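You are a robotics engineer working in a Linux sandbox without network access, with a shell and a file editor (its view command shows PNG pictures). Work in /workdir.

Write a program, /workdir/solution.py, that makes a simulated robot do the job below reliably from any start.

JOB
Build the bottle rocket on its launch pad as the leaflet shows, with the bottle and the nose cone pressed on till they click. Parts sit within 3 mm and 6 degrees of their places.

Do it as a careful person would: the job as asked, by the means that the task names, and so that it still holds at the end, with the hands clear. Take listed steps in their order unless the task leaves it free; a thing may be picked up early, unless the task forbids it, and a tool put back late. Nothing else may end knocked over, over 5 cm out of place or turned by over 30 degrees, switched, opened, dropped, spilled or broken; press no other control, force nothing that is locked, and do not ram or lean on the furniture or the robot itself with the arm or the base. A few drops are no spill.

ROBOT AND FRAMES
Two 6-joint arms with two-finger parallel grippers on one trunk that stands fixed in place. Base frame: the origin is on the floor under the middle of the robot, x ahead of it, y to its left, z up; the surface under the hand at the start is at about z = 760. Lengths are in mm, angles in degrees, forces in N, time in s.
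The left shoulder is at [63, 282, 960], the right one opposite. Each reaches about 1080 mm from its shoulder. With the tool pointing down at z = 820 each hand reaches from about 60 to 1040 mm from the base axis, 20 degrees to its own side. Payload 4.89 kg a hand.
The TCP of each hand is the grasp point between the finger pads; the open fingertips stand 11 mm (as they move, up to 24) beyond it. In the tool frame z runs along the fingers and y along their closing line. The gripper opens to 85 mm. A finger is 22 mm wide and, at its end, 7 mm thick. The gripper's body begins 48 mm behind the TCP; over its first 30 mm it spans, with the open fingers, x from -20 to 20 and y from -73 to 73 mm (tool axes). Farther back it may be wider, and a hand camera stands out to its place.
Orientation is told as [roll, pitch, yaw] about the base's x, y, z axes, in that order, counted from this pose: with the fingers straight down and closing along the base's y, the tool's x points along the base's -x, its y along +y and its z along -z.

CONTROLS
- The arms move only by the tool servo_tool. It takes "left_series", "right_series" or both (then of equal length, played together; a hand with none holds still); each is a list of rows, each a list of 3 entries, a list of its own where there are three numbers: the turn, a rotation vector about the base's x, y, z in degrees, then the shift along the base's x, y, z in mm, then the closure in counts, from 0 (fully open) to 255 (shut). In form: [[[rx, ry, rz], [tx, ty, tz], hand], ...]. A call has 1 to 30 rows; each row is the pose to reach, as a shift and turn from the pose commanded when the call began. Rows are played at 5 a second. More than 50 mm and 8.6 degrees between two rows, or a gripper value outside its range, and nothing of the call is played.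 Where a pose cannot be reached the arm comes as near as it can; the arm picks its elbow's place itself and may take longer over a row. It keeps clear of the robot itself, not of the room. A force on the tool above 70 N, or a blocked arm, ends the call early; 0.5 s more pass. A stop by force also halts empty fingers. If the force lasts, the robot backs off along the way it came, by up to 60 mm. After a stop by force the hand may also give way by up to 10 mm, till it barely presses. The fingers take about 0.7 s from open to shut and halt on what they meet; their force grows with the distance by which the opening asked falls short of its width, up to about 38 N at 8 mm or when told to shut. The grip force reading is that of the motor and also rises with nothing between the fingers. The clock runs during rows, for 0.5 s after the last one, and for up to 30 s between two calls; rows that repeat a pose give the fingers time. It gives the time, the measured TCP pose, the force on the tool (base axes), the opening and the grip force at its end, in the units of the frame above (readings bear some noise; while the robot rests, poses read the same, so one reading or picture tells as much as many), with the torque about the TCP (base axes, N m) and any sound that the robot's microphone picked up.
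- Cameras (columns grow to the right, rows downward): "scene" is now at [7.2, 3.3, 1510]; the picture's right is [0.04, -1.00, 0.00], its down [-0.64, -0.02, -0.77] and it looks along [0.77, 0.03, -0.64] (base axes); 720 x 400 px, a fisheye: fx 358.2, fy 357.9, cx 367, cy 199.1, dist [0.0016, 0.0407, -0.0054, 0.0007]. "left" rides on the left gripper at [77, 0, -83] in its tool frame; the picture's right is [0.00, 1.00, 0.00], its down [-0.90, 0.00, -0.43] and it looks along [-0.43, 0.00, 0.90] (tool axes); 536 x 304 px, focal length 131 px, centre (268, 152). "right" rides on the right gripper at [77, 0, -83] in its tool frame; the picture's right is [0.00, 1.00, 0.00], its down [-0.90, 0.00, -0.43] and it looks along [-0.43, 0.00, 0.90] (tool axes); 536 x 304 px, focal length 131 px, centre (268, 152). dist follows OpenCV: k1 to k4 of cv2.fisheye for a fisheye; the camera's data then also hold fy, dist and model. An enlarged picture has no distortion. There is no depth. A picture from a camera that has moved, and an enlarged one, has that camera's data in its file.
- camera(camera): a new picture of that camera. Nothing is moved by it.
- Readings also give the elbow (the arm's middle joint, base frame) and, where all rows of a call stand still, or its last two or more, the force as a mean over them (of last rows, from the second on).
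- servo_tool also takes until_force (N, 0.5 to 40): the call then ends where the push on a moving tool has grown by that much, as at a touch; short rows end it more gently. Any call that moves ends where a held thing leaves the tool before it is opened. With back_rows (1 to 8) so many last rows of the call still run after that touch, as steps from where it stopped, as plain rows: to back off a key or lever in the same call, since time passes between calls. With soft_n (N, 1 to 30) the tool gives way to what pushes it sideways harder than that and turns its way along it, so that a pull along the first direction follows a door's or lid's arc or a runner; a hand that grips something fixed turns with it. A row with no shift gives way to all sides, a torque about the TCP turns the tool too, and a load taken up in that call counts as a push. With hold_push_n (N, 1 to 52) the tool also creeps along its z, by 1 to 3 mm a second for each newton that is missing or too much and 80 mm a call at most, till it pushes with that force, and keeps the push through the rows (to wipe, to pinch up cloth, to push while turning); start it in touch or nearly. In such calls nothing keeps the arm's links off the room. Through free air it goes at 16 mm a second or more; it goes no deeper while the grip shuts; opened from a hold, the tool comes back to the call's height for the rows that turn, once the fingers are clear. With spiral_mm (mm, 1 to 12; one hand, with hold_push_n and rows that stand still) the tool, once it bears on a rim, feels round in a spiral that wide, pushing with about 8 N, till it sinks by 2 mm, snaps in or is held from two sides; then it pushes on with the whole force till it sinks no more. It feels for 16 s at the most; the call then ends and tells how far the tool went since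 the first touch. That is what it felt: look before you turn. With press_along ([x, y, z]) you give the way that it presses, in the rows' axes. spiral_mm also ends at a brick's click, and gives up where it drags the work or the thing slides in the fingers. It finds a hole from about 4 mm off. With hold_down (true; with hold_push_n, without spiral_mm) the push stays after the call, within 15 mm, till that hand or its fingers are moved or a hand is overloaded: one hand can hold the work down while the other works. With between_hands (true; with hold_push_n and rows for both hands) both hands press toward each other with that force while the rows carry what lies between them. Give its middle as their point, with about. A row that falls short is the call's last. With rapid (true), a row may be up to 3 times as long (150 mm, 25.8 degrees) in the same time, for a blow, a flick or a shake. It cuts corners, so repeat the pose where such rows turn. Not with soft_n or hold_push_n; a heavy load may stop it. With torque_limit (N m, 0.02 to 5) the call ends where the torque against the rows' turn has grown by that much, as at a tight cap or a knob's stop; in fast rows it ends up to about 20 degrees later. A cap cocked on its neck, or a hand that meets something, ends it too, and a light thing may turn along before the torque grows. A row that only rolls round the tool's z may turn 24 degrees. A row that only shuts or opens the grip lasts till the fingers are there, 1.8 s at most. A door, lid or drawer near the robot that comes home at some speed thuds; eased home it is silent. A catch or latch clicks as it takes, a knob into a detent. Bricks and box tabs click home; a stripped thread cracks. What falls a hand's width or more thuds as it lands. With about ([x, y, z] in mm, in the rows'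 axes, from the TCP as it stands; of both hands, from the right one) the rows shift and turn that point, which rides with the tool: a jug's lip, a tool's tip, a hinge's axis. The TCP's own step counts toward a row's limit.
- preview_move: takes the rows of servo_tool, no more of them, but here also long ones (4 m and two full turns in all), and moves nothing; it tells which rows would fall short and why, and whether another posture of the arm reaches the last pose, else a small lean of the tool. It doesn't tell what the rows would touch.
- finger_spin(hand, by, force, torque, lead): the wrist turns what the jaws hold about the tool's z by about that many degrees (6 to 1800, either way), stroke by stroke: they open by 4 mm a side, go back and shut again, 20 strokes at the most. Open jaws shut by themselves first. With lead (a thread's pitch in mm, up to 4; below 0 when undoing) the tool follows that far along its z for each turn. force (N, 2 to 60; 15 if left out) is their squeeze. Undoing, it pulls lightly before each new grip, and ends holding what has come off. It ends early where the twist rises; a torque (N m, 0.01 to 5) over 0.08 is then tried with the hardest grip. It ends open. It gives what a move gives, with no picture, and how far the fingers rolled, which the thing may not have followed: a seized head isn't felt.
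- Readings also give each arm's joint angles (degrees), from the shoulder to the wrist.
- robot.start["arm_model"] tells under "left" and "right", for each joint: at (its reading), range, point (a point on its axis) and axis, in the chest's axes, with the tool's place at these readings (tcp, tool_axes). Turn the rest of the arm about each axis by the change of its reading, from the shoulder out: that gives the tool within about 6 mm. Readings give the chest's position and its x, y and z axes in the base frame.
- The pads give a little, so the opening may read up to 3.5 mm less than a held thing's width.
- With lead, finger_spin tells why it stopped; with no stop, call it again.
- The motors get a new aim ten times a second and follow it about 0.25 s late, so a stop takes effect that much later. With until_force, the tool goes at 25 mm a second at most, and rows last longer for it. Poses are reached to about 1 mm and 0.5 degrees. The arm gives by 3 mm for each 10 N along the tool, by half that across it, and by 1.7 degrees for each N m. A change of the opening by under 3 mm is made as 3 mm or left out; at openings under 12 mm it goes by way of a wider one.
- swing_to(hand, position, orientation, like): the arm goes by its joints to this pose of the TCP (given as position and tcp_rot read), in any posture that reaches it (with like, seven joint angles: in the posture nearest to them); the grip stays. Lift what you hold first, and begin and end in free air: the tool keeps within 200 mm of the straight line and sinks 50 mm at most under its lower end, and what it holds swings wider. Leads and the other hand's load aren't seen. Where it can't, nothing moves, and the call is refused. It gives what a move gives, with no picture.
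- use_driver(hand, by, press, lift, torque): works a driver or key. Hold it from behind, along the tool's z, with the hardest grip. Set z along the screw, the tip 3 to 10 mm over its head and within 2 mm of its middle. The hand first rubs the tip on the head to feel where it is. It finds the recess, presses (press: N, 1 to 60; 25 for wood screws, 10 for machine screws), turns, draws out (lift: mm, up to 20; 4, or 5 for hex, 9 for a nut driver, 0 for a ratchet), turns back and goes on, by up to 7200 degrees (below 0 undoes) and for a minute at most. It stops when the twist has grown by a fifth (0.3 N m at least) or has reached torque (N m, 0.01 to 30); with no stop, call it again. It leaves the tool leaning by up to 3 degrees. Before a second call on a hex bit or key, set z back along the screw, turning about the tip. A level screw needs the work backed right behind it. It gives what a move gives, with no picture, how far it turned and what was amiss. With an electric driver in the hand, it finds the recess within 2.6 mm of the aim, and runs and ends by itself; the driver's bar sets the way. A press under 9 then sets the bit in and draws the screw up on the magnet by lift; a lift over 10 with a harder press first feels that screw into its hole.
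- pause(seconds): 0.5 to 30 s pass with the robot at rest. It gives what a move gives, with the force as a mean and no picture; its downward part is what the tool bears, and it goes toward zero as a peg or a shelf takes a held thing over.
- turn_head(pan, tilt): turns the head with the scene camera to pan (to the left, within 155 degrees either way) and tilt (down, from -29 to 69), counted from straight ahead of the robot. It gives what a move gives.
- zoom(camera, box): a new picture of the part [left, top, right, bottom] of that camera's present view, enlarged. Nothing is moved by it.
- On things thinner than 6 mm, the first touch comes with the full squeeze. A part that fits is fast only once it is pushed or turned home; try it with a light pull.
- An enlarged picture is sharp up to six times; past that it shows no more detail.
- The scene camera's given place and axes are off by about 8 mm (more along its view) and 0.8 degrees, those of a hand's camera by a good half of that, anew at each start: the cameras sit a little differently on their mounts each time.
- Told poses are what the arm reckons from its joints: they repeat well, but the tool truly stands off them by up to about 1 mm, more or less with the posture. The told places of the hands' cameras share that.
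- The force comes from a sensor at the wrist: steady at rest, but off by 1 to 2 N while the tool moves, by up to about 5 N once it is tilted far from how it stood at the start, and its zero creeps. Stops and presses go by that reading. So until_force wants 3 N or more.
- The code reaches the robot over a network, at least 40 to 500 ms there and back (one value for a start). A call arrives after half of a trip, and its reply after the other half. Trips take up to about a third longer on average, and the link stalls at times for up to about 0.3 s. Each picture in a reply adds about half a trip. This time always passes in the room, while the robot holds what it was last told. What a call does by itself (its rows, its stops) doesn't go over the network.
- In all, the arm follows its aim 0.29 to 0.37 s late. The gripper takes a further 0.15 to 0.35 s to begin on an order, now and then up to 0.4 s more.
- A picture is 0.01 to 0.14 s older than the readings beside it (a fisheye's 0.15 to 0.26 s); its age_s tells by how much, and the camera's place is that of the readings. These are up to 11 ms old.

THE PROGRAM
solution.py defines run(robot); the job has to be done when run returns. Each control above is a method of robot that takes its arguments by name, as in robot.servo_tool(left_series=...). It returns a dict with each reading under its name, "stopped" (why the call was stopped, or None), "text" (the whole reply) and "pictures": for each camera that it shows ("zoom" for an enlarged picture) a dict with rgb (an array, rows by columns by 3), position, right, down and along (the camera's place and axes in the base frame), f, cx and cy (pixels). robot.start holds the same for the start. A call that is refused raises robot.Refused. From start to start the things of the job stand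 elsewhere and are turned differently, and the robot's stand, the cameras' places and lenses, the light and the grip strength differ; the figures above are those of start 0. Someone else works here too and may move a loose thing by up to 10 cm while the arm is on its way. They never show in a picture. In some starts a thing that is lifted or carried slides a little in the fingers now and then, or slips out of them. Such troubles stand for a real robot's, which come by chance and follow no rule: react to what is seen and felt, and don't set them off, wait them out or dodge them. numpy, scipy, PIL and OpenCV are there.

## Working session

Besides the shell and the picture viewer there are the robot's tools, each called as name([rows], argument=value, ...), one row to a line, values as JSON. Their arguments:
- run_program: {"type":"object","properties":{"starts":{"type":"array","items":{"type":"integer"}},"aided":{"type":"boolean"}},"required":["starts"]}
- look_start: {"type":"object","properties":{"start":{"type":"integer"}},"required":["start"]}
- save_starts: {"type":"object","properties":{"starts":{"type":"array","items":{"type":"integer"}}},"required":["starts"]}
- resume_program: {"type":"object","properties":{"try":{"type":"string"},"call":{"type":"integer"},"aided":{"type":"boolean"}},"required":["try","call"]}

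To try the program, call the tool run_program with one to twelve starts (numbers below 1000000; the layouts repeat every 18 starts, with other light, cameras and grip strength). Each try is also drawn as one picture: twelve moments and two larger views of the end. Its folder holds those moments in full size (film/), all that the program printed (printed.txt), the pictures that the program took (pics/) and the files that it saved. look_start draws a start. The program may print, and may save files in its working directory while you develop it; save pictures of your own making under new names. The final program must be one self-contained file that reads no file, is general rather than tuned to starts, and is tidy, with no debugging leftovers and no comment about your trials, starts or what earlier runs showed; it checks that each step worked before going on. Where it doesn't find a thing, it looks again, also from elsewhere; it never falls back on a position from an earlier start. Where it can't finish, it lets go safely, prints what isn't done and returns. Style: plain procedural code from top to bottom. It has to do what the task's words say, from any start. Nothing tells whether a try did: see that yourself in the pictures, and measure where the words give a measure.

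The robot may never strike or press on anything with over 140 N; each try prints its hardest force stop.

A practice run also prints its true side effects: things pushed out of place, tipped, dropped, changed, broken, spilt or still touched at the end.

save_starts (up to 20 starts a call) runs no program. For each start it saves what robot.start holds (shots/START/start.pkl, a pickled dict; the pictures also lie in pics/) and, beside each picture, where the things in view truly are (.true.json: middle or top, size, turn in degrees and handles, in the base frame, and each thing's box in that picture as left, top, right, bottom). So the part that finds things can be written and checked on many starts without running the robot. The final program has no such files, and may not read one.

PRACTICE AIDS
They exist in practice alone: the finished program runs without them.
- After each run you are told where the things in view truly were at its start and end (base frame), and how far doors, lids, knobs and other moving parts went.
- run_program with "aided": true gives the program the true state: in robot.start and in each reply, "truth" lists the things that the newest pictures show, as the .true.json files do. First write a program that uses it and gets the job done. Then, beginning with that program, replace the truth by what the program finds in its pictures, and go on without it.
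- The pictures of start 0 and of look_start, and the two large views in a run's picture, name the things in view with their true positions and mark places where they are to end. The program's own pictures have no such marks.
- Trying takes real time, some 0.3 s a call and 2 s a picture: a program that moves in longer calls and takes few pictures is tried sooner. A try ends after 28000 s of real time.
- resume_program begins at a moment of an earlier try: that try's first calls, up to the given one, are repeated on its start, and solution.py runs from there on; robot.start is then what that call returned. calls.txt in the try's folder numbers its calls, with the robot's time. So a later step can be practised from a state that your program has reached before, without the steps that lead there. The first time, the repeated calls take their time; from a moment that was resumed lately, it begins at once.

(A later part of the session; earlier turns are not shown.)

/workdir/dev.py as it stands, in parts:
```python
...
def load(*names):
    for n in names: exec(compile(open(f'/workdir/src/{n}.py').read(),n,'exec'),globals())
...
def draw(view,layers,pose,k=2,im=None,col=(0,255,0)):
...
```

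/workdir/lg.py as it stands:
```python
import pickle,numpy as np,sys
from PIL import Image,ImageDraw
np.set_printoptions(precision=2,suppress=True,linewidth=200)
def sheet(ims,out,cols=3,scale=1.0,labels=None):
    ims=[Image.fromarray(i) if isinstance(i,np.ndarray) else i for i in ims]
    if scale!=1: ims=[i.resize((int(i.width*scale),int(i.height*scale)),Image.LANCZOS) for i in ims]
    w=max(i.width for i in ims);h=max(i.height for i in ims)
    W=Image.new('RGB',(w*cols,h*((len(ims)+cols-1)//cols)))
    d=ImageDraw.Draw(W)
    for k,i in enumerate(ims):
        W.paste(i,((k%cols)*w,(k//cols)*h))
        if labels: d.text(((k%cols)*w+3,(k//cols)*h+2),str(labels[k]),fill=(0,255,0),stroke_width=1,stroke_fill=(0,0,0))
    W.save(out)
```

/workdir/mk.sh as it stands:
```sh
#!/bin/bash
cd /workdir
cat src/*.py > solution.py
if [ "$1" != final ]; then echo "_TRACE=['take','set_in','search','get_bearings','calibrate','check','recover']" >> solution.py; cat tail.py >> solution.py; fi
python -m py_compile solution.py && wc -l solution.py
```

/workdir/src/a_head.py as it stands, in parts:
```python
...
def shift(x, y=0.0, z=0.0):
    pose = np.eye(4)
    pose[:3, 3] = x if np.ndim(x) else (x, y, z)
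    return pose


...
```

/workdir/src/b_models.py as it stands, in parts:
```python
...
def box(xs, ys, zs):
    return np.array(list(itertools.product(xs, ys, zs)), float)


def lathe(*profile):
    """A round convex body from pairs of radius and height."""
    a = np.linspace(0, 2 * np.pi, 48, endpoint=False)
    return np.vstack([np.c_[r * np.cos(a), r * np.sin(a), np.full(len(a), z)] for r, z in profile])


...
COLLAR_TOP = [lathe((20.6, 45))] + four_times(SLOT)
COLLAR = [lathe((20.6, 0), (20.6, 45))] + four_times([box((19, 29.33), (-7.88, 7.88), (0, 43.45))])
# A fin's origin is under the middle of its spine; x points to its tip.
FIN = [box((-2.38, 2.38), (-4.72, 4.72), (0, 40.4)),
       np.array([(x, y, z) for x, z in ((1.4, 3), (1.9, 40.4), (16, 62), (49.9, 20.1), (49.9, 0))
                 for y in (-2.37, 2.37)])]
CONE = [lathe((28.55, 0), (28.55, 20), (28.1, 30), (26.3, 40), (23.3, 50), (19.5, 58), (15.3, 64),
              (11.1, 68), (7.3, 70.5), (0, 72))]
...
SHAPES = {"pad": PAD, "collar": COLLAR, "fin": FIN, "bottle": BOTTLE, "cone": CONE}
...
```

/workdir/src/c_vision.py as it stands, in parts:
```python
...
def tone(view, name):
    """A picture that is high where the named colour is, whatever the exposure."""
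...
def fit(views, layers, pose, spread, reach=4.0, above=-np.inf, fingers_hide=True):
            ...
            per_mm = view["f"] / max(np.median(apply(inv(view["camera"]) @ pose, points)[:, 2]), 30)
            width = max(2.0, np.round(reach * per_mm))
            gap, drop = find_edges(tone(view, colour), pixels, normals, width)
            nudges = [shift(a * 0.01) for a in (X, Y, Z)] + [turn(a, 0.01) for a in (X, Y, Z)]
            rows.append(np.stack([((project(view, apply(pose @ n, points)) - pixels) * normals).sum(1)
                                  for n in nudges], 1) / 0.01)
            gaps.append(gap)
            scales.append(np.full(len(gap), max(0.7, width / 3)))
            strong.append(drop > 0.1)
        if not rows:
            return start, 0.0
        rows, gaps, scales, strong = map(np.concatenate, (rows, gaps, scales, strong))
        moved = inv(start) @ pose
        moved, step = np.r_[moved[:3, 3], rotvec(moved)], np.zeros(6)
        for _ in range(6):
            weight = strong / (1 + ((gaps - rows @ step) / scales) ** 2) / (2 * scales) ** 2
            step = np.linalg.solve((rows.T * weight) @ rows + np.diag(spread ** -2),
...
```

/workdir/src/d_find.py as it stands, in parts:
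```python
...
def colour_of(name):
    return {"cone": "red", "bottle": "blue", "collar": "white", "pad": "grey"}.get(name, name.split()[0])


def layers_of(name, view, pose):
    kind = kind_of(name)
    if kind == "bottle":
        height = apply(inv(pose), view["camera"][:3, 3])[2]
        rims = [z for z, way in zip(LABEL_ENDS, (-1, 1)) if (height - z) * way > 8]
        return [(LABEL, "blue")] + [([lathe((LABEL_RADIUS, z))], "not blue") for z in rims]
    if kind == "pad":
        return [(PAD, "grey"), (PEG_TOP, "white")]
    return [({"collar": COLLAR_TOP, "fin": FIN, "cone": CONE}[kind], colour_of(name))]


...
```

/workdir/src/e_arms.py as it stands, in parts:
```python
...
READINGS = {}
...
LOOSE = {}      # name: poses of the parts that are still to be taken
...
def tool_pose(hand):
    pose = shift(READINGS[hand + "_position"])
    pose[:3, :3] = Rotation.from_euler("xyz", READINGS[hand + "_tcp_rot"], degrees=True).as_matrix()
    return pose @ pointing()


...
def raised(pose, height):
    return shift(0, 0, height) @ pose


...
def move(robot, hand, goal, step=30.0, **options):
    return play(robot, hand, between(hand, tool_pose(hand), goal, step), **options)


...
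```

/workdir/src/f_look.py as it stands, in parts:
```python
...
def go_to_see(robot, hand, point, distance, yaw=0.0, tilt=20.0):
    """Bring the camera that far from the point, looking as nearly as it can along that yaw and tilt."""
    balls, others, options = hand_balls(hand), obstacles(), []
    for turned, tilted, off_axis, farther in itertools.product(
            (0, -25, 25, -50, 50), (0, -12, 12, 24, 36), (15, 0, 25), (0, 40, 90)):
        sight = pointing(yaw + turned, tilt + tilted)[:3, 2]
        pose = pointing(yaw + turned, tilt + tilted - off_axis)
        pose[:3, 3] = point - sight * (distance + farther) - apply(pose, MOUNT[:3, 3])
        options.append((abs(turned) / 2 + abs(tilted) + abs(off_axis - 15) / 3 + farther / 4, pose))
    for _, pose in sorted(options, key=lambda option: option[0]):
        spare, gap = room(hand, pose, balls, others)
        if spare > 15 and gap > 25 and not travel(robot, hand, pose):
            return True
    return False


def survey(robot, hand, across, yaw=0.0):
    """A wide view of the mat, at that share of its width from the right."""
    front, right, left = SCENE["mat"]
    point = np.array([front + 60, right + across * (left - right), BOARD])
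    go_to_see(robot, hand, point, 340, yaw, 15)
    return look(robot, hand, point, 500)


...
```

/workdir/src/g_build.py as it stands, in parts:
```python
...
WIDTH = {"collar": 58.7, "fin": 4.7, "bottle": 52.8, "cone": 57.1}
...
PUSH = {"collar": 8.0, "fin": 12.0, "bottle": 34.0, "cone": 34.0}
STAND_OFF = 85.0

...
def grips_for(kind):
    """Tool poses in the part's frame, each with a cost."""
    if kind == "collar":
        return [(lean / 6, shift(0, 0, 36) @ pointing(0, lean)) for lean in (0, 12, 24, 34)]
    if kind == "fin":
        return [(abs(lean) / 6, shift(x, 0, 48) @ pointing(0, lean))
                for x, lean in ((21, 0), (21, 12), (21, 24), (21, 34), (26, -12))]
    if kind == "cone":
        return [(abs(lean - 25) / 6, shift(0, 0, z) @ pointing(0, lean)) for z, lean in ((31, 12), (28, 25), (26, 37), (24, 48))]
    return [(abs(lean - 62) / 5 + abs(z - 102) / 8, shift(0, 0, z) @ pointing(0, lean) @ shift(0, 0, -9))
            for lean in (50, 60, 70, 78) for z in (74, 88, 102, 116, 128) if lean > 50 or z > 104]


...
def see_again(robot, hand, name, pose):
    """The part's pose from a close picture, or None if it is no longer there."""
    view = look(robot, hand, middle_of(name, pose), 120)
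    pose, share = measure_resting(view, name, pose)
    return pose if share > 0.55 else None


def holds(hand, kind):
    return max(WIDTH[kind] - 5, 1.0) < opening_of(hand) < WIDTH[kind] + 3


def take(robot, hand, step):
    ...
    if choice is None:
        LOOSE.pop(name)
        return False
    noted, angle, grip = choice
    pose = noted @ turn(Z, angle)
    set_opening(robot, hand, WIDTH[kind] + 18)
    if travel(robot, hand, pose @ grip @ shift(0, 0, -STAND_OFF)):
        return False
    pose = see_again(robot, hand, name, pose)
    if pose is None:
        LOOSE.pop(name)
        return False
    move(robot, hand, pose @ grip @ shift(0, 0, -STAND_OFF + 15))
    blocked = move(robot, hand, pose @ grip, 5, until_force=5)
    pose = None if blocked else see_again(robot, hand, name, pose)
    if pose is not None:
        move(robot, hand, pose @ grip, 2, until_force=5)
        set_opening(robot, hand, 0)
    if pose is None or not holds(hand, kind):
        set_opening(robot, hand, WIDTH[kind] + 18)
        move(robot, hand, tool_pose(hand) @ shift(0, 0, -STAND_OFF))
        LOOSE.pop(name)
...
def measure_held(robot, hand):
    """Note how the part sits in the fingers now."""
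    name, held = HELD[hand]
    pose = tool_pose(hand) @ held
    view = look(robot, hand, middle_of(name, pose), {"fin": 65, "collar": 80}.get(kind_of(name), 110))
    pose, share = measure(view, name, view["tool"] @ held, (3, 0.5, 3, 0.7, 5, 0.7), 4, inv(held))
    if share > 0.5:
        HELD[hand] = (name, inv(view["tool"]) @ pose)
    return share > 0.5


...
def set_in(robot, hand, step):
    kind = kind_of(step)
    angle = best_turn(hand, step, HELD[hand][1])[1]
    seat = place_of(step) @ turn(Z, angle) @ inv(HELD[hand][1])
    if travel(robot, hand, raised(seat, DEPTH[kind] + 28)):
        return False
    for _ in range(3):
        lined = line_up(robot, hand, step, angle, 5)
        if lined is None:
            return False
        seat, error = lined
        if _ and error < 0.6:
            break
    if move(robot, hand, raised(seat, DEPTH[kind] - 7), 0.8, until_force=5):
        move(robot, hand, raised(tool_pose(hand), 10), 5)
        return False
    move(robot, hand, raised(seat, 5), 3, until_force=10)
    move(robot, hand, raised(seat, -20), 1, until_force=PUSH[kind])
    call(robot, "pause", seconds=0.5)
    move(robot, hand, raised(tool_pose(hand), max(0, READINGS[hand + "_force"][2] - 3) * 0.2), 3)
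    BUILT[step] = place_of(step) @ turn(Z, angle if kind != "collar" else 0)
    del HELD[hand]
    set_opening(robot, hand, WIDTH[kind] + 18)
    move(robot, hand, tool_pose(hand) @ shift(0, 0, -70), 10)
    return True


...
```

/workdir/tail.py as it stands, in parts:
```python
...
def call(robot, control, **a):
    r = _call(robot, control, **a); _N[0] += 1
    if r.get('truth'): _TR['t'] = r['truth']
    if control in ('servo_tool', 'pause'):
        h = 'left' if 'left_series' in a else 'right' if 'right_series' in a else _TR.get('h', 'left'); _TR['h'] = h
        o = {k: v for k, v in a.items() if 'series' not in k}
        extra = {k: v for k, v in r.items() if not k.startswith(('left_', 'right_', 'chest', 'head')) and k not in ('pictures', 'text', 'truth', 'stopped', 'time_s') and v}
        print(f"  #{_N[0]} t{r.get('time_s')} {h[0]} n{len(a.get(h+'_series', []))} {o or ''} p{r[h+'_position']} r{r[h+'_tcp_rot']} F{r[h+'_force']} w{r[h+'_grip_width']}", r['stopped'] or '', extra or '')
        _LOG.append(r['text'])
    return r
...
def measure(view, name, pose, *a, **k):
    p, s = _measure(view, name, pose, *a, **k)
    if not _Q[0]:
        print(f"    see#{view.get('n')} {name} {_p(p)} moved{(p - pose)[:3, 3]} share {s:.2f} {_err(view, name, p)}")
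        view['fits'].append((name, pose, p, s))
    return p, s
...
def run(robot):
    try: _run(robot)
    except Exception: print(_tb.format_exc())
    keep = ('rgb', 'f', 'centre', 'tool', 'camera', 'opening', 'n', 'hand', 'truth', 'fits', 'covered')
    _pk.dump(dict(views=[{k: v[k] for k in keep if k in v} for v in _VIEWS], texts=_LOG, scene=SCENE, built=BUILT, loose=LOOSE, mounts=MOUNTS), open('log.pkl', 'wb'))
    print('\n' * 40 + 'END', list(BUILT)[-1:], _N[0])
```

run_program(starts=[4], aided=true)

```text
start 4: the program ran to its end; ended at 49 s after 40 calls; force stops 0; side effects: rocket collar is still touched; picture: runs/006_start4/film.png
truly, at the start (base frame, mm): launch pad middle [790.0, 39.0, 802.0], turned -78.0 degrees; fin collar middle [765.0, 229.0, 791.0], turned -83.0 degrees; rocket fin middle [842.0, 299.0, 800.0], turned 7.0 degrees; rocket fin middle [847.0, 260.0, 800.0], turned 7.0 degrees; rocket fin middle [851.0, 220.0, 800.0], turned 7.0 degrees; rocket fin middle [856.0, 180.0, 800.0], turned 7.0 degrees; rocket bottle middle [853.0, -205.0, 842.0], turned -86.0 degrees; nose cone middle [781.0, -130.0, 805.0], turned -86.0 degrees; short bottle sleeve middle [775.0, 455.0, 804.0], turned -90.0 degrees; rocket first parts board middle [808.0, 235.0, 770.0], turned -83.0 degrees; rocket second parts board middle [816.0, -165.0, 772.0], turned -86.0 degrees; glue gun switch middle [815.0, -366.0, 846.0], turned to -12.0 degrees (shut -12.0, open 12.0); tall bottle sleeve middle [775.0, 585.0, 817.0], turned -90.0 degrees
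truly, at the end (base frame, mm): launch pad middle [790.0, 39.0, 802.0], turned -78.0 degrees; fin collar middle [792.0, 39.0, 894.0], turned -90.0 degrees; rocket fin middle [842.0, 299.0, 800.0], turned 7.0 degrees; rocket fin middle [847.0, 260.0, 800.0], turned 7.0 degrees; rocket fin middle [851.0, 220.0, 800.0], turned 7.0 degrees; rocket fin middle [856.0, 180.0, 800.0], turned 7.0 degrees; rocket bottle middle [853.0, -205.0, 842.0], turned -86.0 degrees; nose cone middle [781.0, -130.0, 805.0], turned -86.0 degrees; leaflet middle [1020.0, 10.0, 893.0], turned -90.0 degrees; rocket first parts board middle [808.0, 235.0, 770.0], turned -83.0 degrees; rocket second parts board middle [816.0, -165.0, 772.0], turned -86.0 degrees; glue gun switch middle [815.0, -366.0, 846.0], turned to -12.0 degrees (shut -12.0, open 12.0); hot glue stick middle [815.0, -436.0, 865.0], turned 0.0 degrees; hot glue gun middle [815.0, -396.0, 815.0], turned 90.0 degrees; glue gun trigger middle [815.0, -405.0, 804.0], slid to -0.0 (shut 0.0, open 10.0); coin dish middle [985.0, -310.0, 768.0], turned -90.0 degrees
truly, parts that move: glue gun switch turns from -12 (shut) to 12 (open) degrees: -12 at the start, -12 to -12 on the way, -12 at the end; glue gun trigger slides from 0 (shut) to 10 (open) mm: -0 at the start, -0 to -0 on the way, -0 at the end
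's z of": [180.0, -170.0]}
    rec#25 collar [785.4 205.9 769.3  11.    0. ] err[ 0.4 -0.1  0.8 -0. ] tilt0
SEARCH left collar -> True
CHOOSE_GRIP left collar -> (0, array([ 0.,  0., 36.]), 0)
  #26 t31.1 l n6  p[785.2, 205.6, 889.8] r[0.1, 0.1, 11.2] F[0.0, 0.2, 0.3] w77.1  {"left joints allow a turn about the tool's z of": [190.0, -150.0]}
    see#27 collar [784.8 205.1 769.2  10.9   0. ] moved[-0.6 -0.7 -0. ] share 0.98 err[-0.2 -0.9  0.7 -0.1] tilt0
  #28 t32.4 l n2  p[785.4, 204.7, 875.5] r[0.1, 0.1, 11.2] F[0.1, 0.7, 0.0] w77.1  {"left joints allow a turn about the tool's z of": [190.0, -150.0]}
  #29 t36.3 l n16 {'until_force': 5} p[784.5, 205.2, 804.6] r[0.0, -0.3, 10.7] F[0.1, 0.6, 0.2] w77.1  {"left joints allow a turn about the tool's z of": [190.0, -150.0]}
    see#30 collar [784.6 205.4 769.   10.9   0. ] moved[-0.2  0.3 -0.2] share 0.74 err[-0.4 -0.6  0.5 -0.1] tilt0
  #31 t37.6 l n2 {'until_force': 5} p[784.7, 205.5, 805.7] r[0.1, 0.2, 10.7] F[-0.3, 0.5, 0.1] w77.1  {"left joints allow a turn about the tool's z of": [190.0, -150.0]}
  #32 t39.9 l n5  p[784.7, 205.5, 805.7] r[0.1, 0.2, 10.7] F[-0.1, 0.4, 0.0] w58.8  {"left joints allow a turn about the tool's z of": [190.0, -150.0]}
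  #33 t41.9 l n6  p[784.5, 205.6, 830.7] r[0.1, 0.2, 10.7] F[-0.1, 0.0, -1.0] w58.8  {"left joints allow a turn about the tool's z of": [190.0, -150.0]}
  #34 t43.4 l n4  p[784.9, 205.4, 865.5] r[0.1, 0.2, 10.7] F[0.3, 0.6, -0.5] w58.8  {"left joints allow a turn about the tool's z of": [190.0, -150.0]}
TAKE left collar -> True
  #35 t45.9 l n9  p[791.2, 38.2, 908.0] r[-0.4, -0.2, 0.3] F[0.2, 0.6, -0.4] w58.8  {"left joints allow a turn about the tool's z of": [190.0, -150.0]}
    see#36 collar [792.   37.8 870.9   0.5   0.8] moved[ 0.7 -0.1 -1.1] share 0.50 err[-0.2 -1.  -0.6  0.5] tilt1
SET_IN left collar -> False
  #37 t47.2 l n2  p[791.9, 38.5, 907.9] r[0.1, -0.1, -0.2] F[0.2, 0.5, -0.6] w58.8  {"left joints allow a turn about the tool's z of": [190.0, -150.0]}
    see#38 collar [792.7  38.5 870.8  -0.1   0.6] moved[ 0.7 -0.1 -1.1] share 0.48 err[ 0.4 -0.5 -0.7 -0.1] tilt0
SET_IN left collar -> False
  #39 t48.5 l n2  p[792.0, 38.5, 908.0] r[0.1, -0.1, -0.2] F[0.3, 0.7, -0.5] w58.8  {"left joints allow a turn about the tool's z of": [190.0, -150.0]}
    see#40 collar [792.8  38.5 870.9  -0.1   0.6] moved[ 0.8 -0.1 -1.1] share 0.48 err[ 0.6 -0.5 -0.6 -0.1] tilt0
SET_IN left collar -> False
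Not done: collar








































END ['pad'] 40
```

```bash
cd /workdir && sed -i "s/not k.startswith(('left_', 'right_', 'chest', 'head'))/not k.startswith(('left', 'right', 'chest', 'head'))/" tail.py && sed 's/{"\(left\|right\) joints.*//' runs/006_start4/printed.txt | head -40
cat > v.py <<'E'
# v.py run n n n ... : draw views with fits
from dev import *
import dev
load('d_find'); from dev import *
d=glob.glob(f'runs/{sys.argv[1]}*')[0] if '_' not in sys.argv[1] else 'runs/'+sys.argv[1]
L=pickle.load(open(d+'/log.pkl','rb')); ns=[int(a) for a in sys.argv[2:] if a.isdigit()]; raw='raw' in sys.argv
ims=[];labs=[]; k=1.5 if len(ns)<=4 else 1
for v in L['views']:
    if v['n'] in ns:
        im=cv2.resize(v['rgb'],None,fx=k,fy=k,interpolation=cv2.INTER_CUBIC)
        if not raw:
            for name,p0,p,s in v['fits']: draw(v,layers_of(name,v,p),p,k,im)
        ims.append(im); labs.append(f"{v['n']} "+' '.join(f'{f[0]} {f[3]:.2f}' for f in v['fits']))
sheet(ims,'o.png',cols=min(len(ims),2 if len(ns)<=4 else 3),labels=labs)
E
python v.py 006 27 30 36 38
```

```text
  #1 t1.5 l n4  p[519.9, 329.3, 1000.4] r[0.0, -0.1, 0.0] F[0.5, 0.5, 0.3] w85.2  
CALIBRATE left -> True
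  #4 t4.1 r n8  p[520.2, -330.0, 1000.1] r[0.1, 0.0, -0.1] F[0.8, 0.5, 0.1] w85.2  
CALIBRATE right -> True
  #7 t7.7 r n13  p[779.3, -110.1, 1014.6] r[0.0, 0.0, 0.0] F[0.3, 0.0, 0.0] w85.2  
  #9 t10.8 l n11  p[780.1, 211.9, 1014.1] r[0.0, 0.0, -0.1] F[0.6, 0.6, 0.5] w85.2  
    rec#11 pad [791.7  38.4 759.1  -0.3   0. ] err[ 1.7 -0.6 -0.4  0. ] tilt0
    rec#12 collar [765.2 228.9 769.2   7.2   0. ] err[ 0.2 -0.1  0.7  0.2] tilt0
    rec#13 red fin [818.3 296.  769.    7.9   0. ] err[0.2 0.3 0.  0.9] tilt0 [828.7 216.6 769.    7.4   0. ] err[ 1.6 -0.2  0.   0.4] tilt0
    rec#13 yellow fin [823.2 256.9 769.    6.6   0. ] err[ 0.1 -0.4  0.  -0.4] tilt0 [833.2 177.1 769.    7.6   0. ] err[ 1.1  0.3 -0.   0.6] tilt0
    rec#14 bottle [ 854.  -205.4  768.7   -2.6    0. ] err[ 1.  -0.4  0.2  0. ] tilt0
    rec#15 cone [ 781.1 -129.7  769.2    0.8    0. ] err[0.1 0.3 0.2 0. ] tilt0
  #16 t16.4 r n13  p[520.2, -330.2, 999.7] r[0.1, -0.1, -0.1] F[0.6, 0.0, -0.5] w85.2  
GET_BEARINGS -> True
CHOOSE_GRIP left collar -> (0, array([ 0.,  0., 36.]), 0)
  #17 t18.6 l n5  p[780.1, 212.2, 1014.2] r[0.0, -0.1, 0.0] F[0.6, 0.5, 0.0] w77.1  
  #18 t20.6 l n6  p[765.0, 228.6, 890.6] r[0.0, 0.4, 7.2] F[0.4, 0.4, 0.1] w77.1  
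    see#19 collar [764.6 228.6 769.1   7.2   0. ] moved[-0.5 -0.3 -0.1] share 0.98 err[-0.4 -0.4  0.6  0.2] tilt0
  #20 t21.9 l n2  p[764.8, 228.8, 874.7] r[-0.1, -0.1, 7.2] F[0.1, 0.3, 0.3] w77.1  
  #21 t24.9 l n15 {'until_force': 5} p[765.3, 228.6, 827.2] r[-0.3, -0.1, 7.2] F[0.0, 1.0, 1.2] w77.7 stopped in row 12 (left hand): the force on the tool changed by as much as was asked; the commanded pose now lies on the row's line, as far along as the tool got 
  #22 t26.4 l n4  p[764.0, 229.0, 912.2] r[-0.1, -0.1, 7.2] F[0.6, 0.3, -0.3] w77.1  
TAKE left collar -> False
  #23 t28.2 l n5  p[780.0, 212.6, 1014.5] r[0.0, 0.0, -0.2] F[0.4, 0.1, -0.4] w77.1  
    rec#25 collar [785.4 205.9 769.3  11.    0. ] err[ 0.4 -0.1  0.8 -0. ] tilt0
SEARCH left collar -> True
CHOOSE_GRIP left collar -> (0, array([ 0.,  0., 36.]), 0)
  #26 t31.1 l n6  p[785.2, 205.6, 889.8] r[0.1, 0.1, 11.2] F[0.0, 0.2, 0.3] w77.1  
    see#27 collar [784.8 205.1 769.2  10.9   0. ] moved[-0.6 -0.7 -0. ] share 0.98 err[-0.2 -0.9  0.7 -0.1] tilt0
  #28 t32.4 l n2  p[785.4, 204.7, 875.5] r[0.1, 0.1, 11.2] F[0.1, 0.7, 0.0] w77.1  
  #29 t36.3 l n16 {'until_force': 5} p[784.5, 205.2, 804.6] r[0.0, -0.3, 10.7] F[0.1, 0.6, 0.2] w77.1  
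    see#30 collar [784.6 205.4 769.   10.9   0. ] moved[-0.2  0.3 -0.2] share 0.74 err[-0.4 -0.6  0.5 -0.1] tilt0
  #31 t37.6 l n2 {'until_force': 5} p[784.7, 205.5, 805.7] r[0.1, 0.2, 10.7] F[-0.3, 0.5, 0.1] w77.1  
  #32 t39.9 l n5  p[784.7, 205.5, 805.7] r[0.1, 0.2, 10.7] F[-0.1, 0.4, 0.0] w58.8  
  #33 t41.9 l n6  p[784.5, 205.6, 830.7] r[0.1, 0.2, 10.7] F[-0.1, 0.0, -1.0] w58.8  
  #34 t43.4 l n4  p[784.9, 205.4, 865.5] r[0.1, 0.2, 10.7] F[0.3, 0.6, -0.5] w58.8  
TAKE left collar -> True
  #35 t45.9 l n9  p[791.2, 38.2, 908.0] r[-0.4, -0.2, 0.3] F[0.2, 0.6, -0.4] w58.8  
    see#36 collar [792.   37.8 870.9   0.5   0.8] moved[ 0.7 -0.1 -1.1] share 0.50 err[-0.2 -1.  -0.6  0.5] tilt1
SET_IN left collar -> False
  #37 t47.2 l n2  p[791.9, 38.5, 907.9] r[0.1, -0.1, -0.2] F[0.2, 0.5, -0.6] w58.8  
```

View /workdir/o.png

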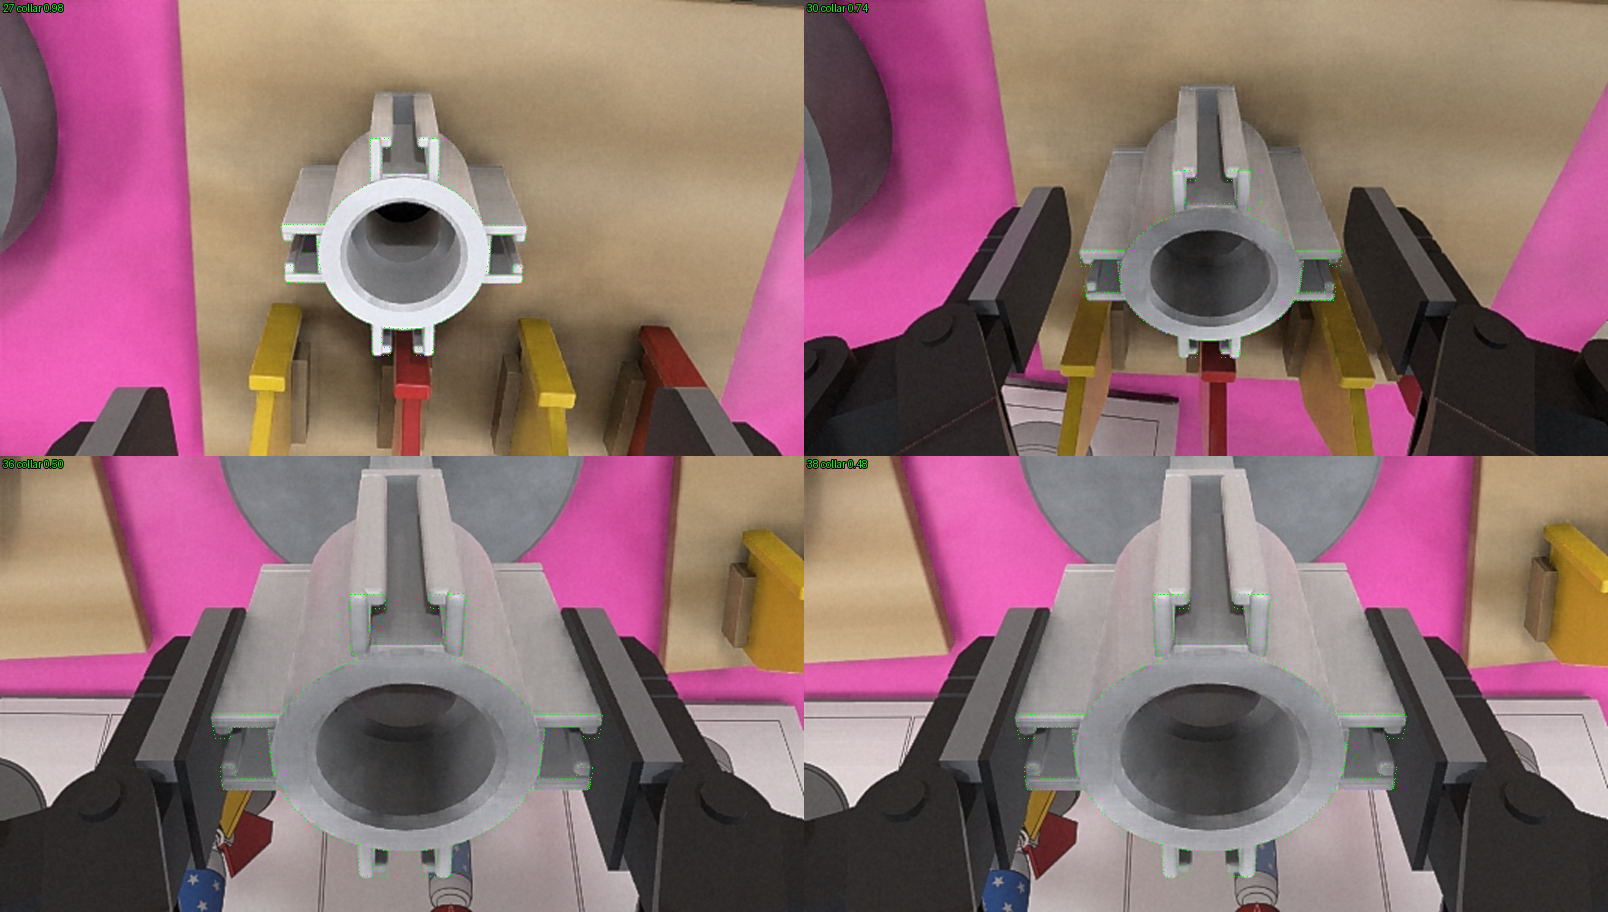

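```bash
cd /workdir && python - <<'E'
s=open('src/d_find.py').read()
s=s.replace('''    return [({"collar": COLLAR_TOP, "fin": FIN, "cone": CONE}[kind], colour_of(name))]''','''    if kind == "collar":
        return [(COLLAR_TOP, "white"), (COLLAR, "white"), (BORE, "not white")]
    return [(SHAPES[kind], colour_of(name))]''')
open('src/d_find.py','w').write(s)
s=open('src/b_models.py').read()
s=s.replace('''COLLAR = [''','''BORE = [lathe((13.9, 42.6))]
COLLAR = [''')
open('src/b_models.py','w').write(s)
s=open('src/c_vision.py').read()
s=s.replace('''            "dark":''','''            "not white": lambda: -tone(view, "white"),
            "dark":''').replace('drop > 0.1)','drop > 0.07)')
open('src/c_vision.py','w').write(s)
s=open('src/g_build.py').read()
s=s.replace('''    pose = see_again(robot, hand, name, pose)
    if pose is None:
        LOOSE.pop(name)
        return False
    move(robot, hand, pose @ grip @ shift(0, 0, -STAND_OFF + 15))
''','''    move(robot, hand, pose @ grip @ shift(0, 0, -JUST_CLEAR[kind]), 10)
    pose = see_again(robot, hand, name, pose)
    if pose is None:
        LOOSE.pop(name)
        return False
    move(robot, hand, pose @ grip @ shift(0, 0, -JUST_CLEAR[kind] + 2))
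''')
s=s.replace('STAND_OFF = 85.0','JUST_CLEAR = {"collar": 36.0, "fin": 48.0, "bottle": 50.0, "cone": 70.0}\nSTAND_OFF = 85.0')
s=s.replace('share > 0.5:','share > 0.35:').replace('return share > 0.5','return share > 0.35').replace('"collar": 80}.get','"collar": 100}.get')
open('src/g_build.py','w').write(s)
s=open('tail.py').read()
s=s.replace("view['fits'].append((name, pose, p, s))","view['fits'].append((name, pose, p, s)); view['args'] = (a, k)").replace("'covered')","'covered', 'args')").replace("'\\n' * 40 + 'END'","'\\n' * 1500 + 'END'")
open('tail.py','w').write(s)
E
./mk.sh; python t6.py | grep "   collar"
```

```text
1092 solution.py
   collar [[0.3, 0.4, 0.2, 0.2]] 0.4 
   collar [[-0.2, 1.1, -0.0, 0.2]] 0.4 
   collar [[0.4, 0.9, 0.1, 0.2]] 0.5 
   collar [[0.3, -0.9, 0.7, -0.5]] 0.4 
   collar [[0.1, -0.2, 0.5, -0.4]] 0.4 
   collar [[0.3, -0.5, 0.5, -0.4]] 0.5 
   collar [[0.1, -0.4, 0.3, 0.2]] 0.5 
   collar [[-0.3, 0.1, 0.3, 0.3]] 0.5 
   collar [[0.1, -0.3, 0.4, 0.2]] 0.5 
   collar [[0.1, 0.3, 0.7, -0.3]] 0.5 
   collar [[0.4, 0.5, 0.8, -0.2]] 0.5 
   collar [[0.2, 0.5, 1.3, -0.2]] 0.5 
```

run_program(starts=[4], aided=true)

```text
start 4: the program ran to its end; ended at 277 s after 188 calls; force stops 0; side effects: none; picture: runs/007_start4/film.png
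truly, at the start (base frame, mm): launch pad middle [790.0, 39.0, 802.0], turned -78.0 degrees; fin collar middle [765.0, 229.0, 791.0], turned -83.0 degrees; rocket fin middle [842.0, 299.0, 800.0], turned 7.0 degrees; rocket fin middle [847.0, 260.0, 800.0], turned 7.0 degrees; rocket fin middle [851.0, 220.0, 800.0], turned 7.0 degrees; rocket fin middle [856.0, 180.0, 800.0], turned 7.0 degrees; rocket bottle middle [853.0, -205.0, 842.0], turned -86.0 degrees; nose cone middle [781.0, -130.0, 805.0], turned -86.0 degrees; short bottle sleeve middle [775.0, 455.0, 804.0], turned -90.0 degrees; rocket first parts board middle [808.0, 235.0, 770.0], turned -83.0 degrees; rocket second parts board middle [816.0, -165.0, 772.0], turned -86.0 degrees; glue gun switch middle [815.0, -366.0, 846.0], turned to -12.0 degrees (shut -12.0, open 12.0); tall bottle sleeve middle [775.0, 585.0, 817.0], turned -90.0 degrees
truly, at the end (base frame, mm): launch pad middle [792.0, 39.0, 802.0], turned -78.0 degrees; fin collar middle [791.0, 39.0, 812.0], turned -88.0 degrees; rocket fin middle [793.0, -9.0, 824.0], turned -88.0 degrees; rocket fin middle [839.0, 40.0, 824.0], turned 2.0 degrees; rocket fin middle [790.0, 87.0, 824.0], turned 92.0 degrees; rocket fin middle [744.0, 38.0, 824.0], turned -178.0 degrees; rocket bottle middle [854.0, -205.0, 842.0], turned -86.0 degrees; nose cone middle [781.0, -130.0, 805.0], turned -86.0 degrees; glue gun switch middle [815.0, -366.0, 846.0], turned to -12.0 degrees (shut -12.0, open 12.0); rocket second parts board middle [816.0, -165.0, 772.0], turned -86.0 degrees; hot glue stick middle [815.0, -436.0, 865.0], turned 0.0 degrees; hot glue gun middle [815.0, -396.0, 815.0], turned 90.0 degrees; glue gun trigger middle [815.0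, -405.0, 804.0], slid to -0.0 (shut 0.0, open 10.0); hot glue stick middle [927.0, -395.0, 813.0], turned 61.0 degrees; coin middle [958.0, -295.0, 765.0], turned 110.0 degrees; coin middle [985.0, -279.0, 765.0], turned 60.0 degrees
truly, parts that move: glue gun switch turns from -12 (shut) to 12 (open) degrees: -12 at the start, -12 to -12 on the way, -12 at the end; glue gun trigger slides from 0 (shut) to 10 (open) mm: -0 at the start, -0 to -0 on the way, -0 at the end
.1, 0.1, 0.3] F[0.6, -0.1, -0.7] w70.8  
    rec#167 bottle
    rec#168 bottle
    rec#168 bottle
  #169 t264.9 r n7  p[796.9, 54.0, 1037.7] r[0.0, -14.9, 24.7] F[0.0, -0.7, -0.2] w70.8  
    rec#171 bottle
    rec#172 bottle
    rec#172 bottle
  #173 t268.3 r n10  p[780.4, -205.3, 1013.9] r[0.2, -0.2, -25.1] F[0.5, 0.1, -0.3] w70.8  
    rec#175 bottle
    rec#176 bottle
    rec#176 bottle
SEARCH right bottle -> False
TAKE right bottle -> False
  #177 t270.6 r n5  p[779.5, -109.8, 1014.9] r[0.0, -0.2, 0.3] F[0.3, -0.6, -0.4] w70.8  
    rec#179 bottle
    rec#180 bottle
    rec#180 bottle
  #181 t273.4 r n7  p[796.7, 55.1, 1037.3] r[-0.2, -15.0, 25.0] F[-0.3, -0.7, -0.2] w70.8  
    rec#183 bottle
    rec#184 bottle
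    rec#184 bottle
  #185 t276.8 r n10  p[780.8, -206.1, 1014.2] r[0.1, -0.2, -25.1] F[0.0, 0.4, -0.5] w70.8  
    rec#187 bottle
    rec#188 bottle
    rec#188 bottle
SEARCH right bottle -> False
TAKE right bottle -> False
Not done: bottle




























































































































































































































































































































































































































































































































































































































































































































































































































































































































































































































































































































































































































































































































































































































































































































































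END ['yellow fin in front'] 188
```

```bash
cd /workdir && sed -i "s/'\\\\n' \* 1500 + 'END'/' ' * 1600 + 'END'/" tail.py && grep -n "1600" tail.py | head -2; cat > p.sh <<'E'
#!/bin/bash
# p.sh run from to
d=$(ls -d runs/$1* | head -1)
sed -e 's/; the commanded pose now lies.*got//' -e 's/the force on the tool changed by as much as was asked/TOUCH/' -e "s/{'until_force': \([0-9.]*\)}/u\1/" -e 's/  */ /g' -e 's/, /,/g' $d/printed.txt | grep -v '^\s*$' | awk -v a=${2:-0} -v b=${3:-9999} '{ if (match($0,/#[0-9]+/)) n=substr($0,RSTART+1,RLENGTH-1)+0; if (n>=a && n<=b) print }'
E
chmod +x p.sh; ./p.sh 007 30 72; ./p.sh 007 140 160
```

```text
61:    print(' ' * 1600 + 'END', list(BUILT)[-1:], _N[0])
 see#30 pad [790.5 38.9 759.9 0.3 0.2] moved[-1. 0.6 0.6] share 1.00 err[ 0.3 -0.2 0.4 0. ] tilt0
 #31 t37.4 l n4 p[791.2,38.4,886.4] r[0.1,0.0,0.0] F[0.4,0.6,-0.3] w58.8 
 see#32 collar [790.7 38.2 850.7 0. 0.4] moved[ 0. -0. -0.] share 0.59 err[-0.3 -0.7 0.2 0. ] tilt0
 see#33 pad [790.7 38.7 760.2 0.2 0.3] moved[ 0.2 -0.2 0.3] share 1.00 err[ 0.4 -0.4 0.7 0. ] tilt0
 #34 t38.8 l n2 p[791.1,38.3,885.1] r[0.6,0.0,0.0] F[0.5,0.6,0.0] w58.8 
 #35 t42.5 l n15 u5 p[790.8,39.2,874.6] r[0.5,0.0,0.0] F[0.2,0.0,0.0] w58.8 
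 #36 t46.5 l n16 u10 p[790.9,38.6,829.6] r[0.1,-0.5,0.0] F[0.3,0.6,-0.2] w58.8 
 #37 t49.3 l n26 u8.0 p[791.1,38.6,825.4] r[0.2,-0.2,0.0] F[0.5,0.8,0.3] w58.8 stopped in row 11 (left hand): TOUCH"}
 #38 t50.4 l n0 {'seconds': 0.5} p[791.1,38.6,825.4] r[0.2,-0.2,0.0] F[0.5,0.9,0.0] w58.8 
 #39 t51.5 l n2 p[791.1,38.6,825.4] r[0.2,-0.2,0.0] F[0.6,1.0,0.2] w58.8 
 #40 t53.6 l n5 p[791.1,38.6,825.4] r[0.2,-0.2,0.0] F[0.6,0.7,0.0] w77.7 
 #41 t56.2 l n9 p[791.3,38.4,895.2] r[0.2,-0.2,0.0] F[0.0,0.2,-0.1] w77.7 
SET_IN left collar -> True
CHOOSE_GRIP left red fin on the right -> (0,array([26.,0.,48.]),12)
 #42 t58.8 l n5 p[791.3,38.4,895.2] r[0.2,-0.2,0.0] F[-0.2,0.3,-0.2] w22.8 
 #43 t61.7 l n11 p[861.4,302.2,899.6] r[0.2,12.2,8.0] F[0.5,0.4,-0.5] w22.8 
 #44 t63.4 l n5 p[854.1,300.7,864.8] r[0.2,11.8,8.0] F[0.1,0.3,-0.9] w22.8 
 see#45 red fin [818.4 295.7 769.1 7.7 0. ] moved[ 0.1 -0.4 0. ] share 0.95 err[ 0.3 -0.1 0.1 0.7] tilt0
 #46 t64.7 l n2 p[853.7,300.6,861.9] r[-0.3,11.8,7.4] F[0.7,0.5,-0.3] w22.8 
 #47 t67.6 l n11 u5 p[844.2,299.4,817.4] r[0.2,12.3,8.0] F[0.4,0.0,-0.1] w22.8 
 see#48 red fin [818.1 295.7 769.1 7.3 0. ] moved[-0.3 -0. 0.1] share 0.85 err[ 0. -0.3 0.1 0.3] tilt0
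 #49 t68.9 l n2 u5 p[843.8,298.4,816.6] r[0.2,11.8,7.5] F[0.2,0.9,-0.3] w22.8 
 #50 t71.2 l n5 p[843.8,298.4,816.5] r[0.2,11.8,7.0] F[0.5,1.0,-0.5] w4.8 
 #51 t73.1 l n6 p[843.2,298.5,841.8] r[0.2,11.8,7.0] F[0.7,0.2,-0.7] w4.8 
 #52 t74.7 l n4 p[843.6,298.1,876.6] r[0.2,11.8,7.0] F[0.2,0.3,-1.0] w4.8 
TAKE left red fin on the right -> True
 #53 t79.5 l n20 p[790.7,-10.7,908.7] r[-0.2,11.9,-89.8] F[0.4,-0.1,0.6] w4.8 
 see#54 red fin [790.3 15.7 863. -89.4 1. ] moved[-0.1 0.6 2.4] share 0.83 err[-0.5 0.1 2.4 0.6] tilt0
 see#55 collar [790.4 38.1 789.9 0.2 0.1] moved[-0.3 -0.5 0.8] share 0.93 err[-0.7 -0.9 0.4 0.2] tilt0
 #56 t81.3 l n4 p[790.9,-13.2,883.4] r[-0.4,13.2,-90.3] F[0.5,0.1,1.1] w4.8 
 see#57 red fin [790.6 14.4 839. -89.9 0.2] moved[0. 0.1 0.7] share 0.81 err[-0.3 0.2 2.9 0.1] tilt1
 see#58 collar [790.6 38.2 789.7 0.1 0.1] moved[ 0.2 0. -0.2] share 0.89 err[-0.4 -0.8 0.2 0.1] tilt0
 #59 t82.8 l n2 p[791.0,-13.0,883.7] r[-0.4,12.7,-90.3] F[0.7,0.2,0.5] w4.8 
 #60 t87.1 l n18 u5 p[790.6,-13.0,869.7] r[0.1,12.9,-90.1] F[0.9,0.7,1.2] w4.8 
 #61 t90.0 l n11 u10 p[790.8,-12.3,842.7] r[-0.2,13.2,-90.1] F[-0.4,3.9,2.5] w4.8 
 #62 t93.0 l n27 u12.0 p[791.1,-12.8,839.8] r[-0.5,13.6,-90.2] F[0.3,4.1,1.7] w5.1 stopped in row 12 (left hand): TOUCH"}
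 #63 t94.0 l n0 {'seconds': 0.5} p[791.0,-12.8,840.0] r[-0.5,13.3,-90.1] F[-0.3,3.3,1.5] w4.8 
 #64 t95.2 l n2 p[791.0,-12.8,840.0] r[-0.5,13.3,-90.1] F[-0.4,3.1,1.7] w4.8 
 #65 t97.3 l n5 p[790.5,-14.1,839.2] r[-0.5,13.3,-90.1] F[0.6,0.4,0.5] w22.8 
 #66 t99.6 l n8 p[790.9,-30.1,907.0] r[-0.4,13.3,-90.2] F[0.5,0.2,0.2] w22.8 
SET_IN left red fin on the right -> True
CHOOSE_GRIP left red fin on the left -> (0,array([26.,0.,48.]),12)
 #67 t103.4 l n15 p[872.2,222.2,901.2] r[-0.2,11.7,7.2] F[0.1,0.2,-1.1] w22.8 
 #68 t105.2 l n5 p[864.1,221.3,863.3] r[-0.1,11.9,7.2] F[0.9,0.5,-0.2] w22.8 
 see#69 red fin [828.3 216.4 769.1 7.4 0. ] moved[-0.1 -0.3 0.1] share 0.68 err[ 1.2 -0.5 0.1 0.4] tilt0
 #70 t106.4 l n2 p[863.9,221.3,862.3] r[-0.1,11.9,7.2] F[0.7,0.4,0.3] w22.8 
 #71 t109.3 l n11 u5 p[853.7,219.3,817.0] r[0.2,12.2,7.7] F[0.7,0.3,0.0] w22.8 
 see#72 red fin [827.7 216.2 769.2 6.9 0. ] moved[-0.6 -0.2 0.1] share 0.95 err[ 0.6 -0.9 0.2 -0.1] tilt0
 #140 t230.8 l n24 p[537.5,307.8,993.1] r[0.1,0.0,-13.8] F[0.6,0.0,-0.5] w22.8 
 #141 t232.2 l n3 p[519.9,329.7,1000.2] r[-0.1,-0.2,0.0] F[0.1,0.0,-0.5] w22.8 
CHOOSE_GRIP right bottle -> (0,array([ -7.8,0. ,106.5]),60)
 #142 t234.8 r n5 p[520.1,-329.4,1000.4] r[0.0,0.3,0.3] F[0.1,-0.1,-0.7] w71.1 
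 #143 t237.8 r n11 p[772.5,-213.9,917.2] r[0.1,-60.1,5.5] F[0.3,-1.2,0.9] w71.1 
 #144 t239.5 r n5 p[803.9,-210.2,900.8] r[0.1,-60.1,5.5] F[0.3,-1.2,0.7] w71.1 
 see#145 bottle [ 854.3 -204.5 769.1 3.6 0. ] moved[-0.1 1.2 0.4] share 0.95 err[1.3 0.5 0.6 0. ] tilt0
 #146 t240.8 r n2 p[804.7,-208.0,899.8] r[0.1,-59.6,3.5] F[0.4,-1.4,1.1] w71.1 
 #147 t243.7 r n11 u5 p[847.0,-204.5,875.2] r[0.1,-60.1,3.5] F[0.5,-1.4,1.1] w71.1 
 see#148 bottle [ 855.5 -204.8 768.9 2.4 0. ] moved[ 1.3 -0.3 -0.1] share 0.87 err[2.5 0.2 0.4 0. ] tilt0
 #149 t244.9 r n2 u5 p[847.6,-205.0,875.1] r[-0.7,-60.1,3.0] F[0.9,-1.3,0.4] w71.1 
 #150 t247.3 r n5 p[847.1,-205.0,875.7] r[-0.7,-59.9,3.0] F[-0.2,-1.2,0.8] w45.3 
 #151 t249.4 r n5 p[847.9,-205.0,875.7] r[-0.7,-59.9,3.0] F[0.7,-1.2,0.5] w70.8 
 #152 t250.9 r n4 p[774.2,-208.0,918.1] r[-0.7,-59.9,3.0] F[1.3,-1.3,0.6] w70.8 
TAKE right bottle -> False
 #153 t253.7 r n10 p[779.3,-110.3,1014.4] r[0.1,-0.1,-0.3] F[0.0,-0.3,-0.2] w70.8 
 rec#155 bottle
 rec#156 bottle
 rec#156 bottle
 #157 t256.4 r n7 p[797.5,55.3,1037.4] r[-0.3,-15.1,24.9] F[0.0,0.2,0.4] w70.8 
 rec#159 bottle
 rec#160 bottle
 rec#160 bottle
```

```bash
cd /workdir && python v.py 007 48 54 55 57 58 145 148 154 155
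```

```text
(no output)
```

View /workdir/o.png

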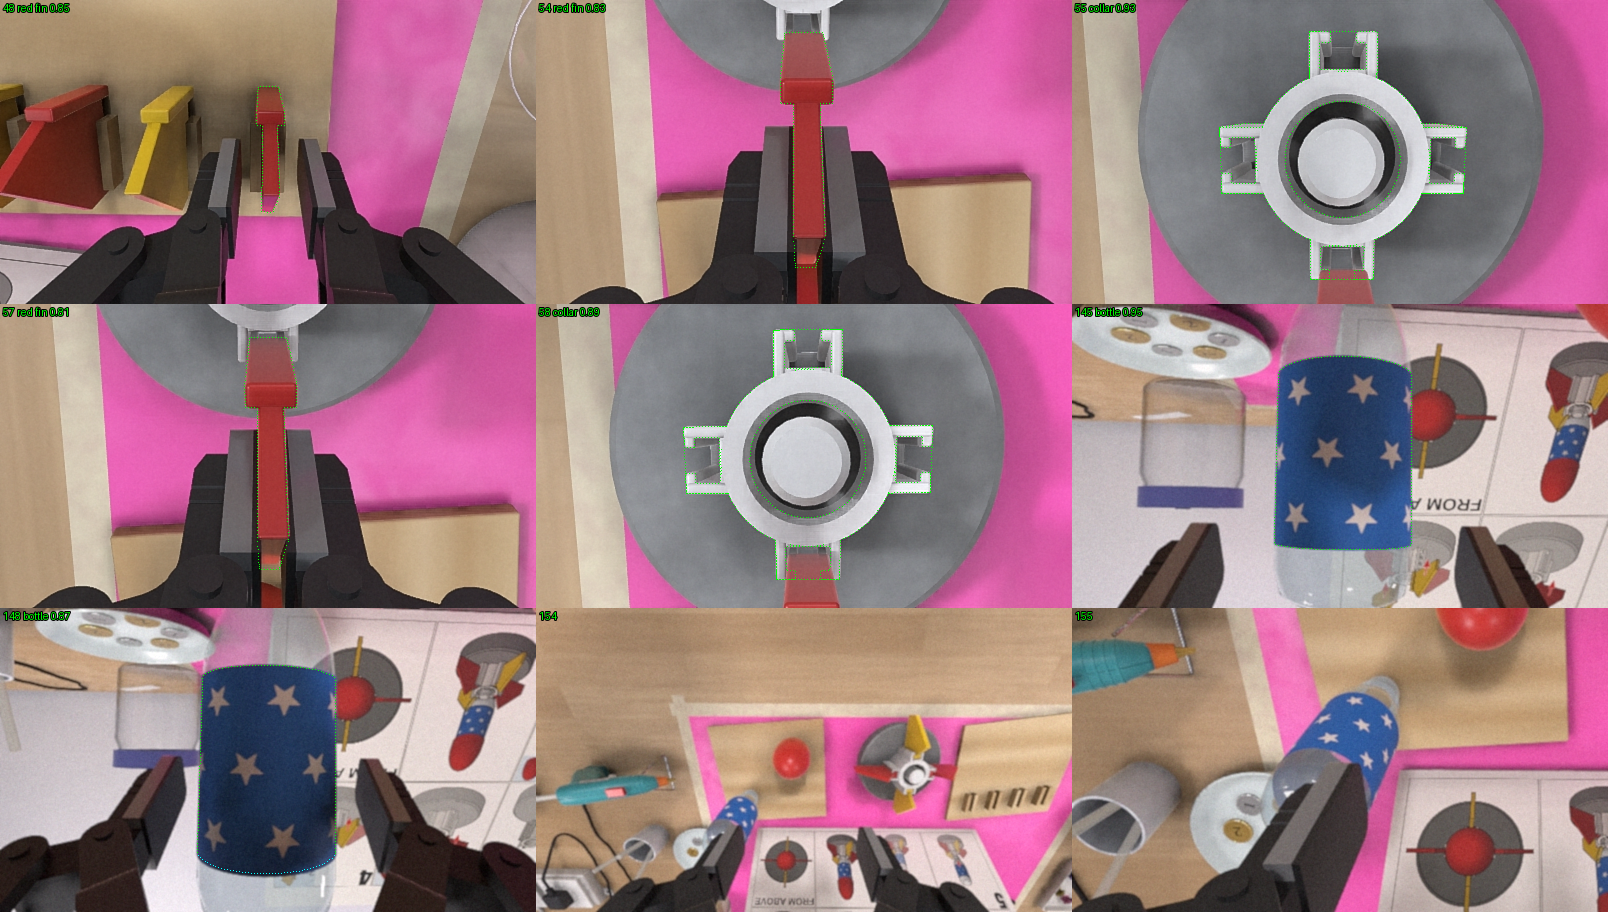

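```bash
cd /workdir && python - <<'E'
def rep(f,*pairs):
    s=open(f).read()
    for a,b in zip(pairs[::2],pairs[1::2]):
        assert a in s,a
        s=s.replace(a,b)
    open(f,'w').write(s)
rep('src/b_models.py','box((-2.38, 2.38), (-4.72, 4.72), (0, 40.4))','box((-2.4, 2.4), (-4.8, 4.8), (0, 40.4))','(-2.37, 2.37)','(-2.4, 2.4)')
rep('src/f_look.py','(15, 0, 25), (0, 40, 90)','(5, 15, 25), (0, 40, 90)','abs(off_axis - 15) / 3','off_axis / 3','front + 60, right','front + 85, right','340, yaw, 15)','350, yaw, 20)')
rep('src/g_build.py','max(WIDTH[kind] - 5, 1.0) <','WIDTH[kind] * 0.7 - 2 <','''    call(robot, "pause", seconds=0.5)
    move(robot, hand, raised(tool_pose(hand), max(0, READINGS[hand + "_force"][2] - 3) * 0.2), 3)
''','')
E
cat > ed.py <<'E'
def rep(f,*pairs):
    f='/workdir/'+(f if '.' in f else __import__('glob').glob(f'/workdir/src/{f}_*')[0][9:])
    s=open(f).read()
    for a,b in zip(pairs[::2],pairs[1::2]):
        assert a in s,a
        s=s.replace(a,b)
    open(f,'w').write(s)
def cut(f,a,b,new):
    f=__import__('glob').glob(f'/workdir/src/{f}_*')[0]
    s=open(f).read(); i=s.index(a); j=s.index(b,i) if b else len(s)
    open(f,'w').write(s[:i]+new+s[j:])
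E
./mk.sh
```

```text
1090 solution.py
```

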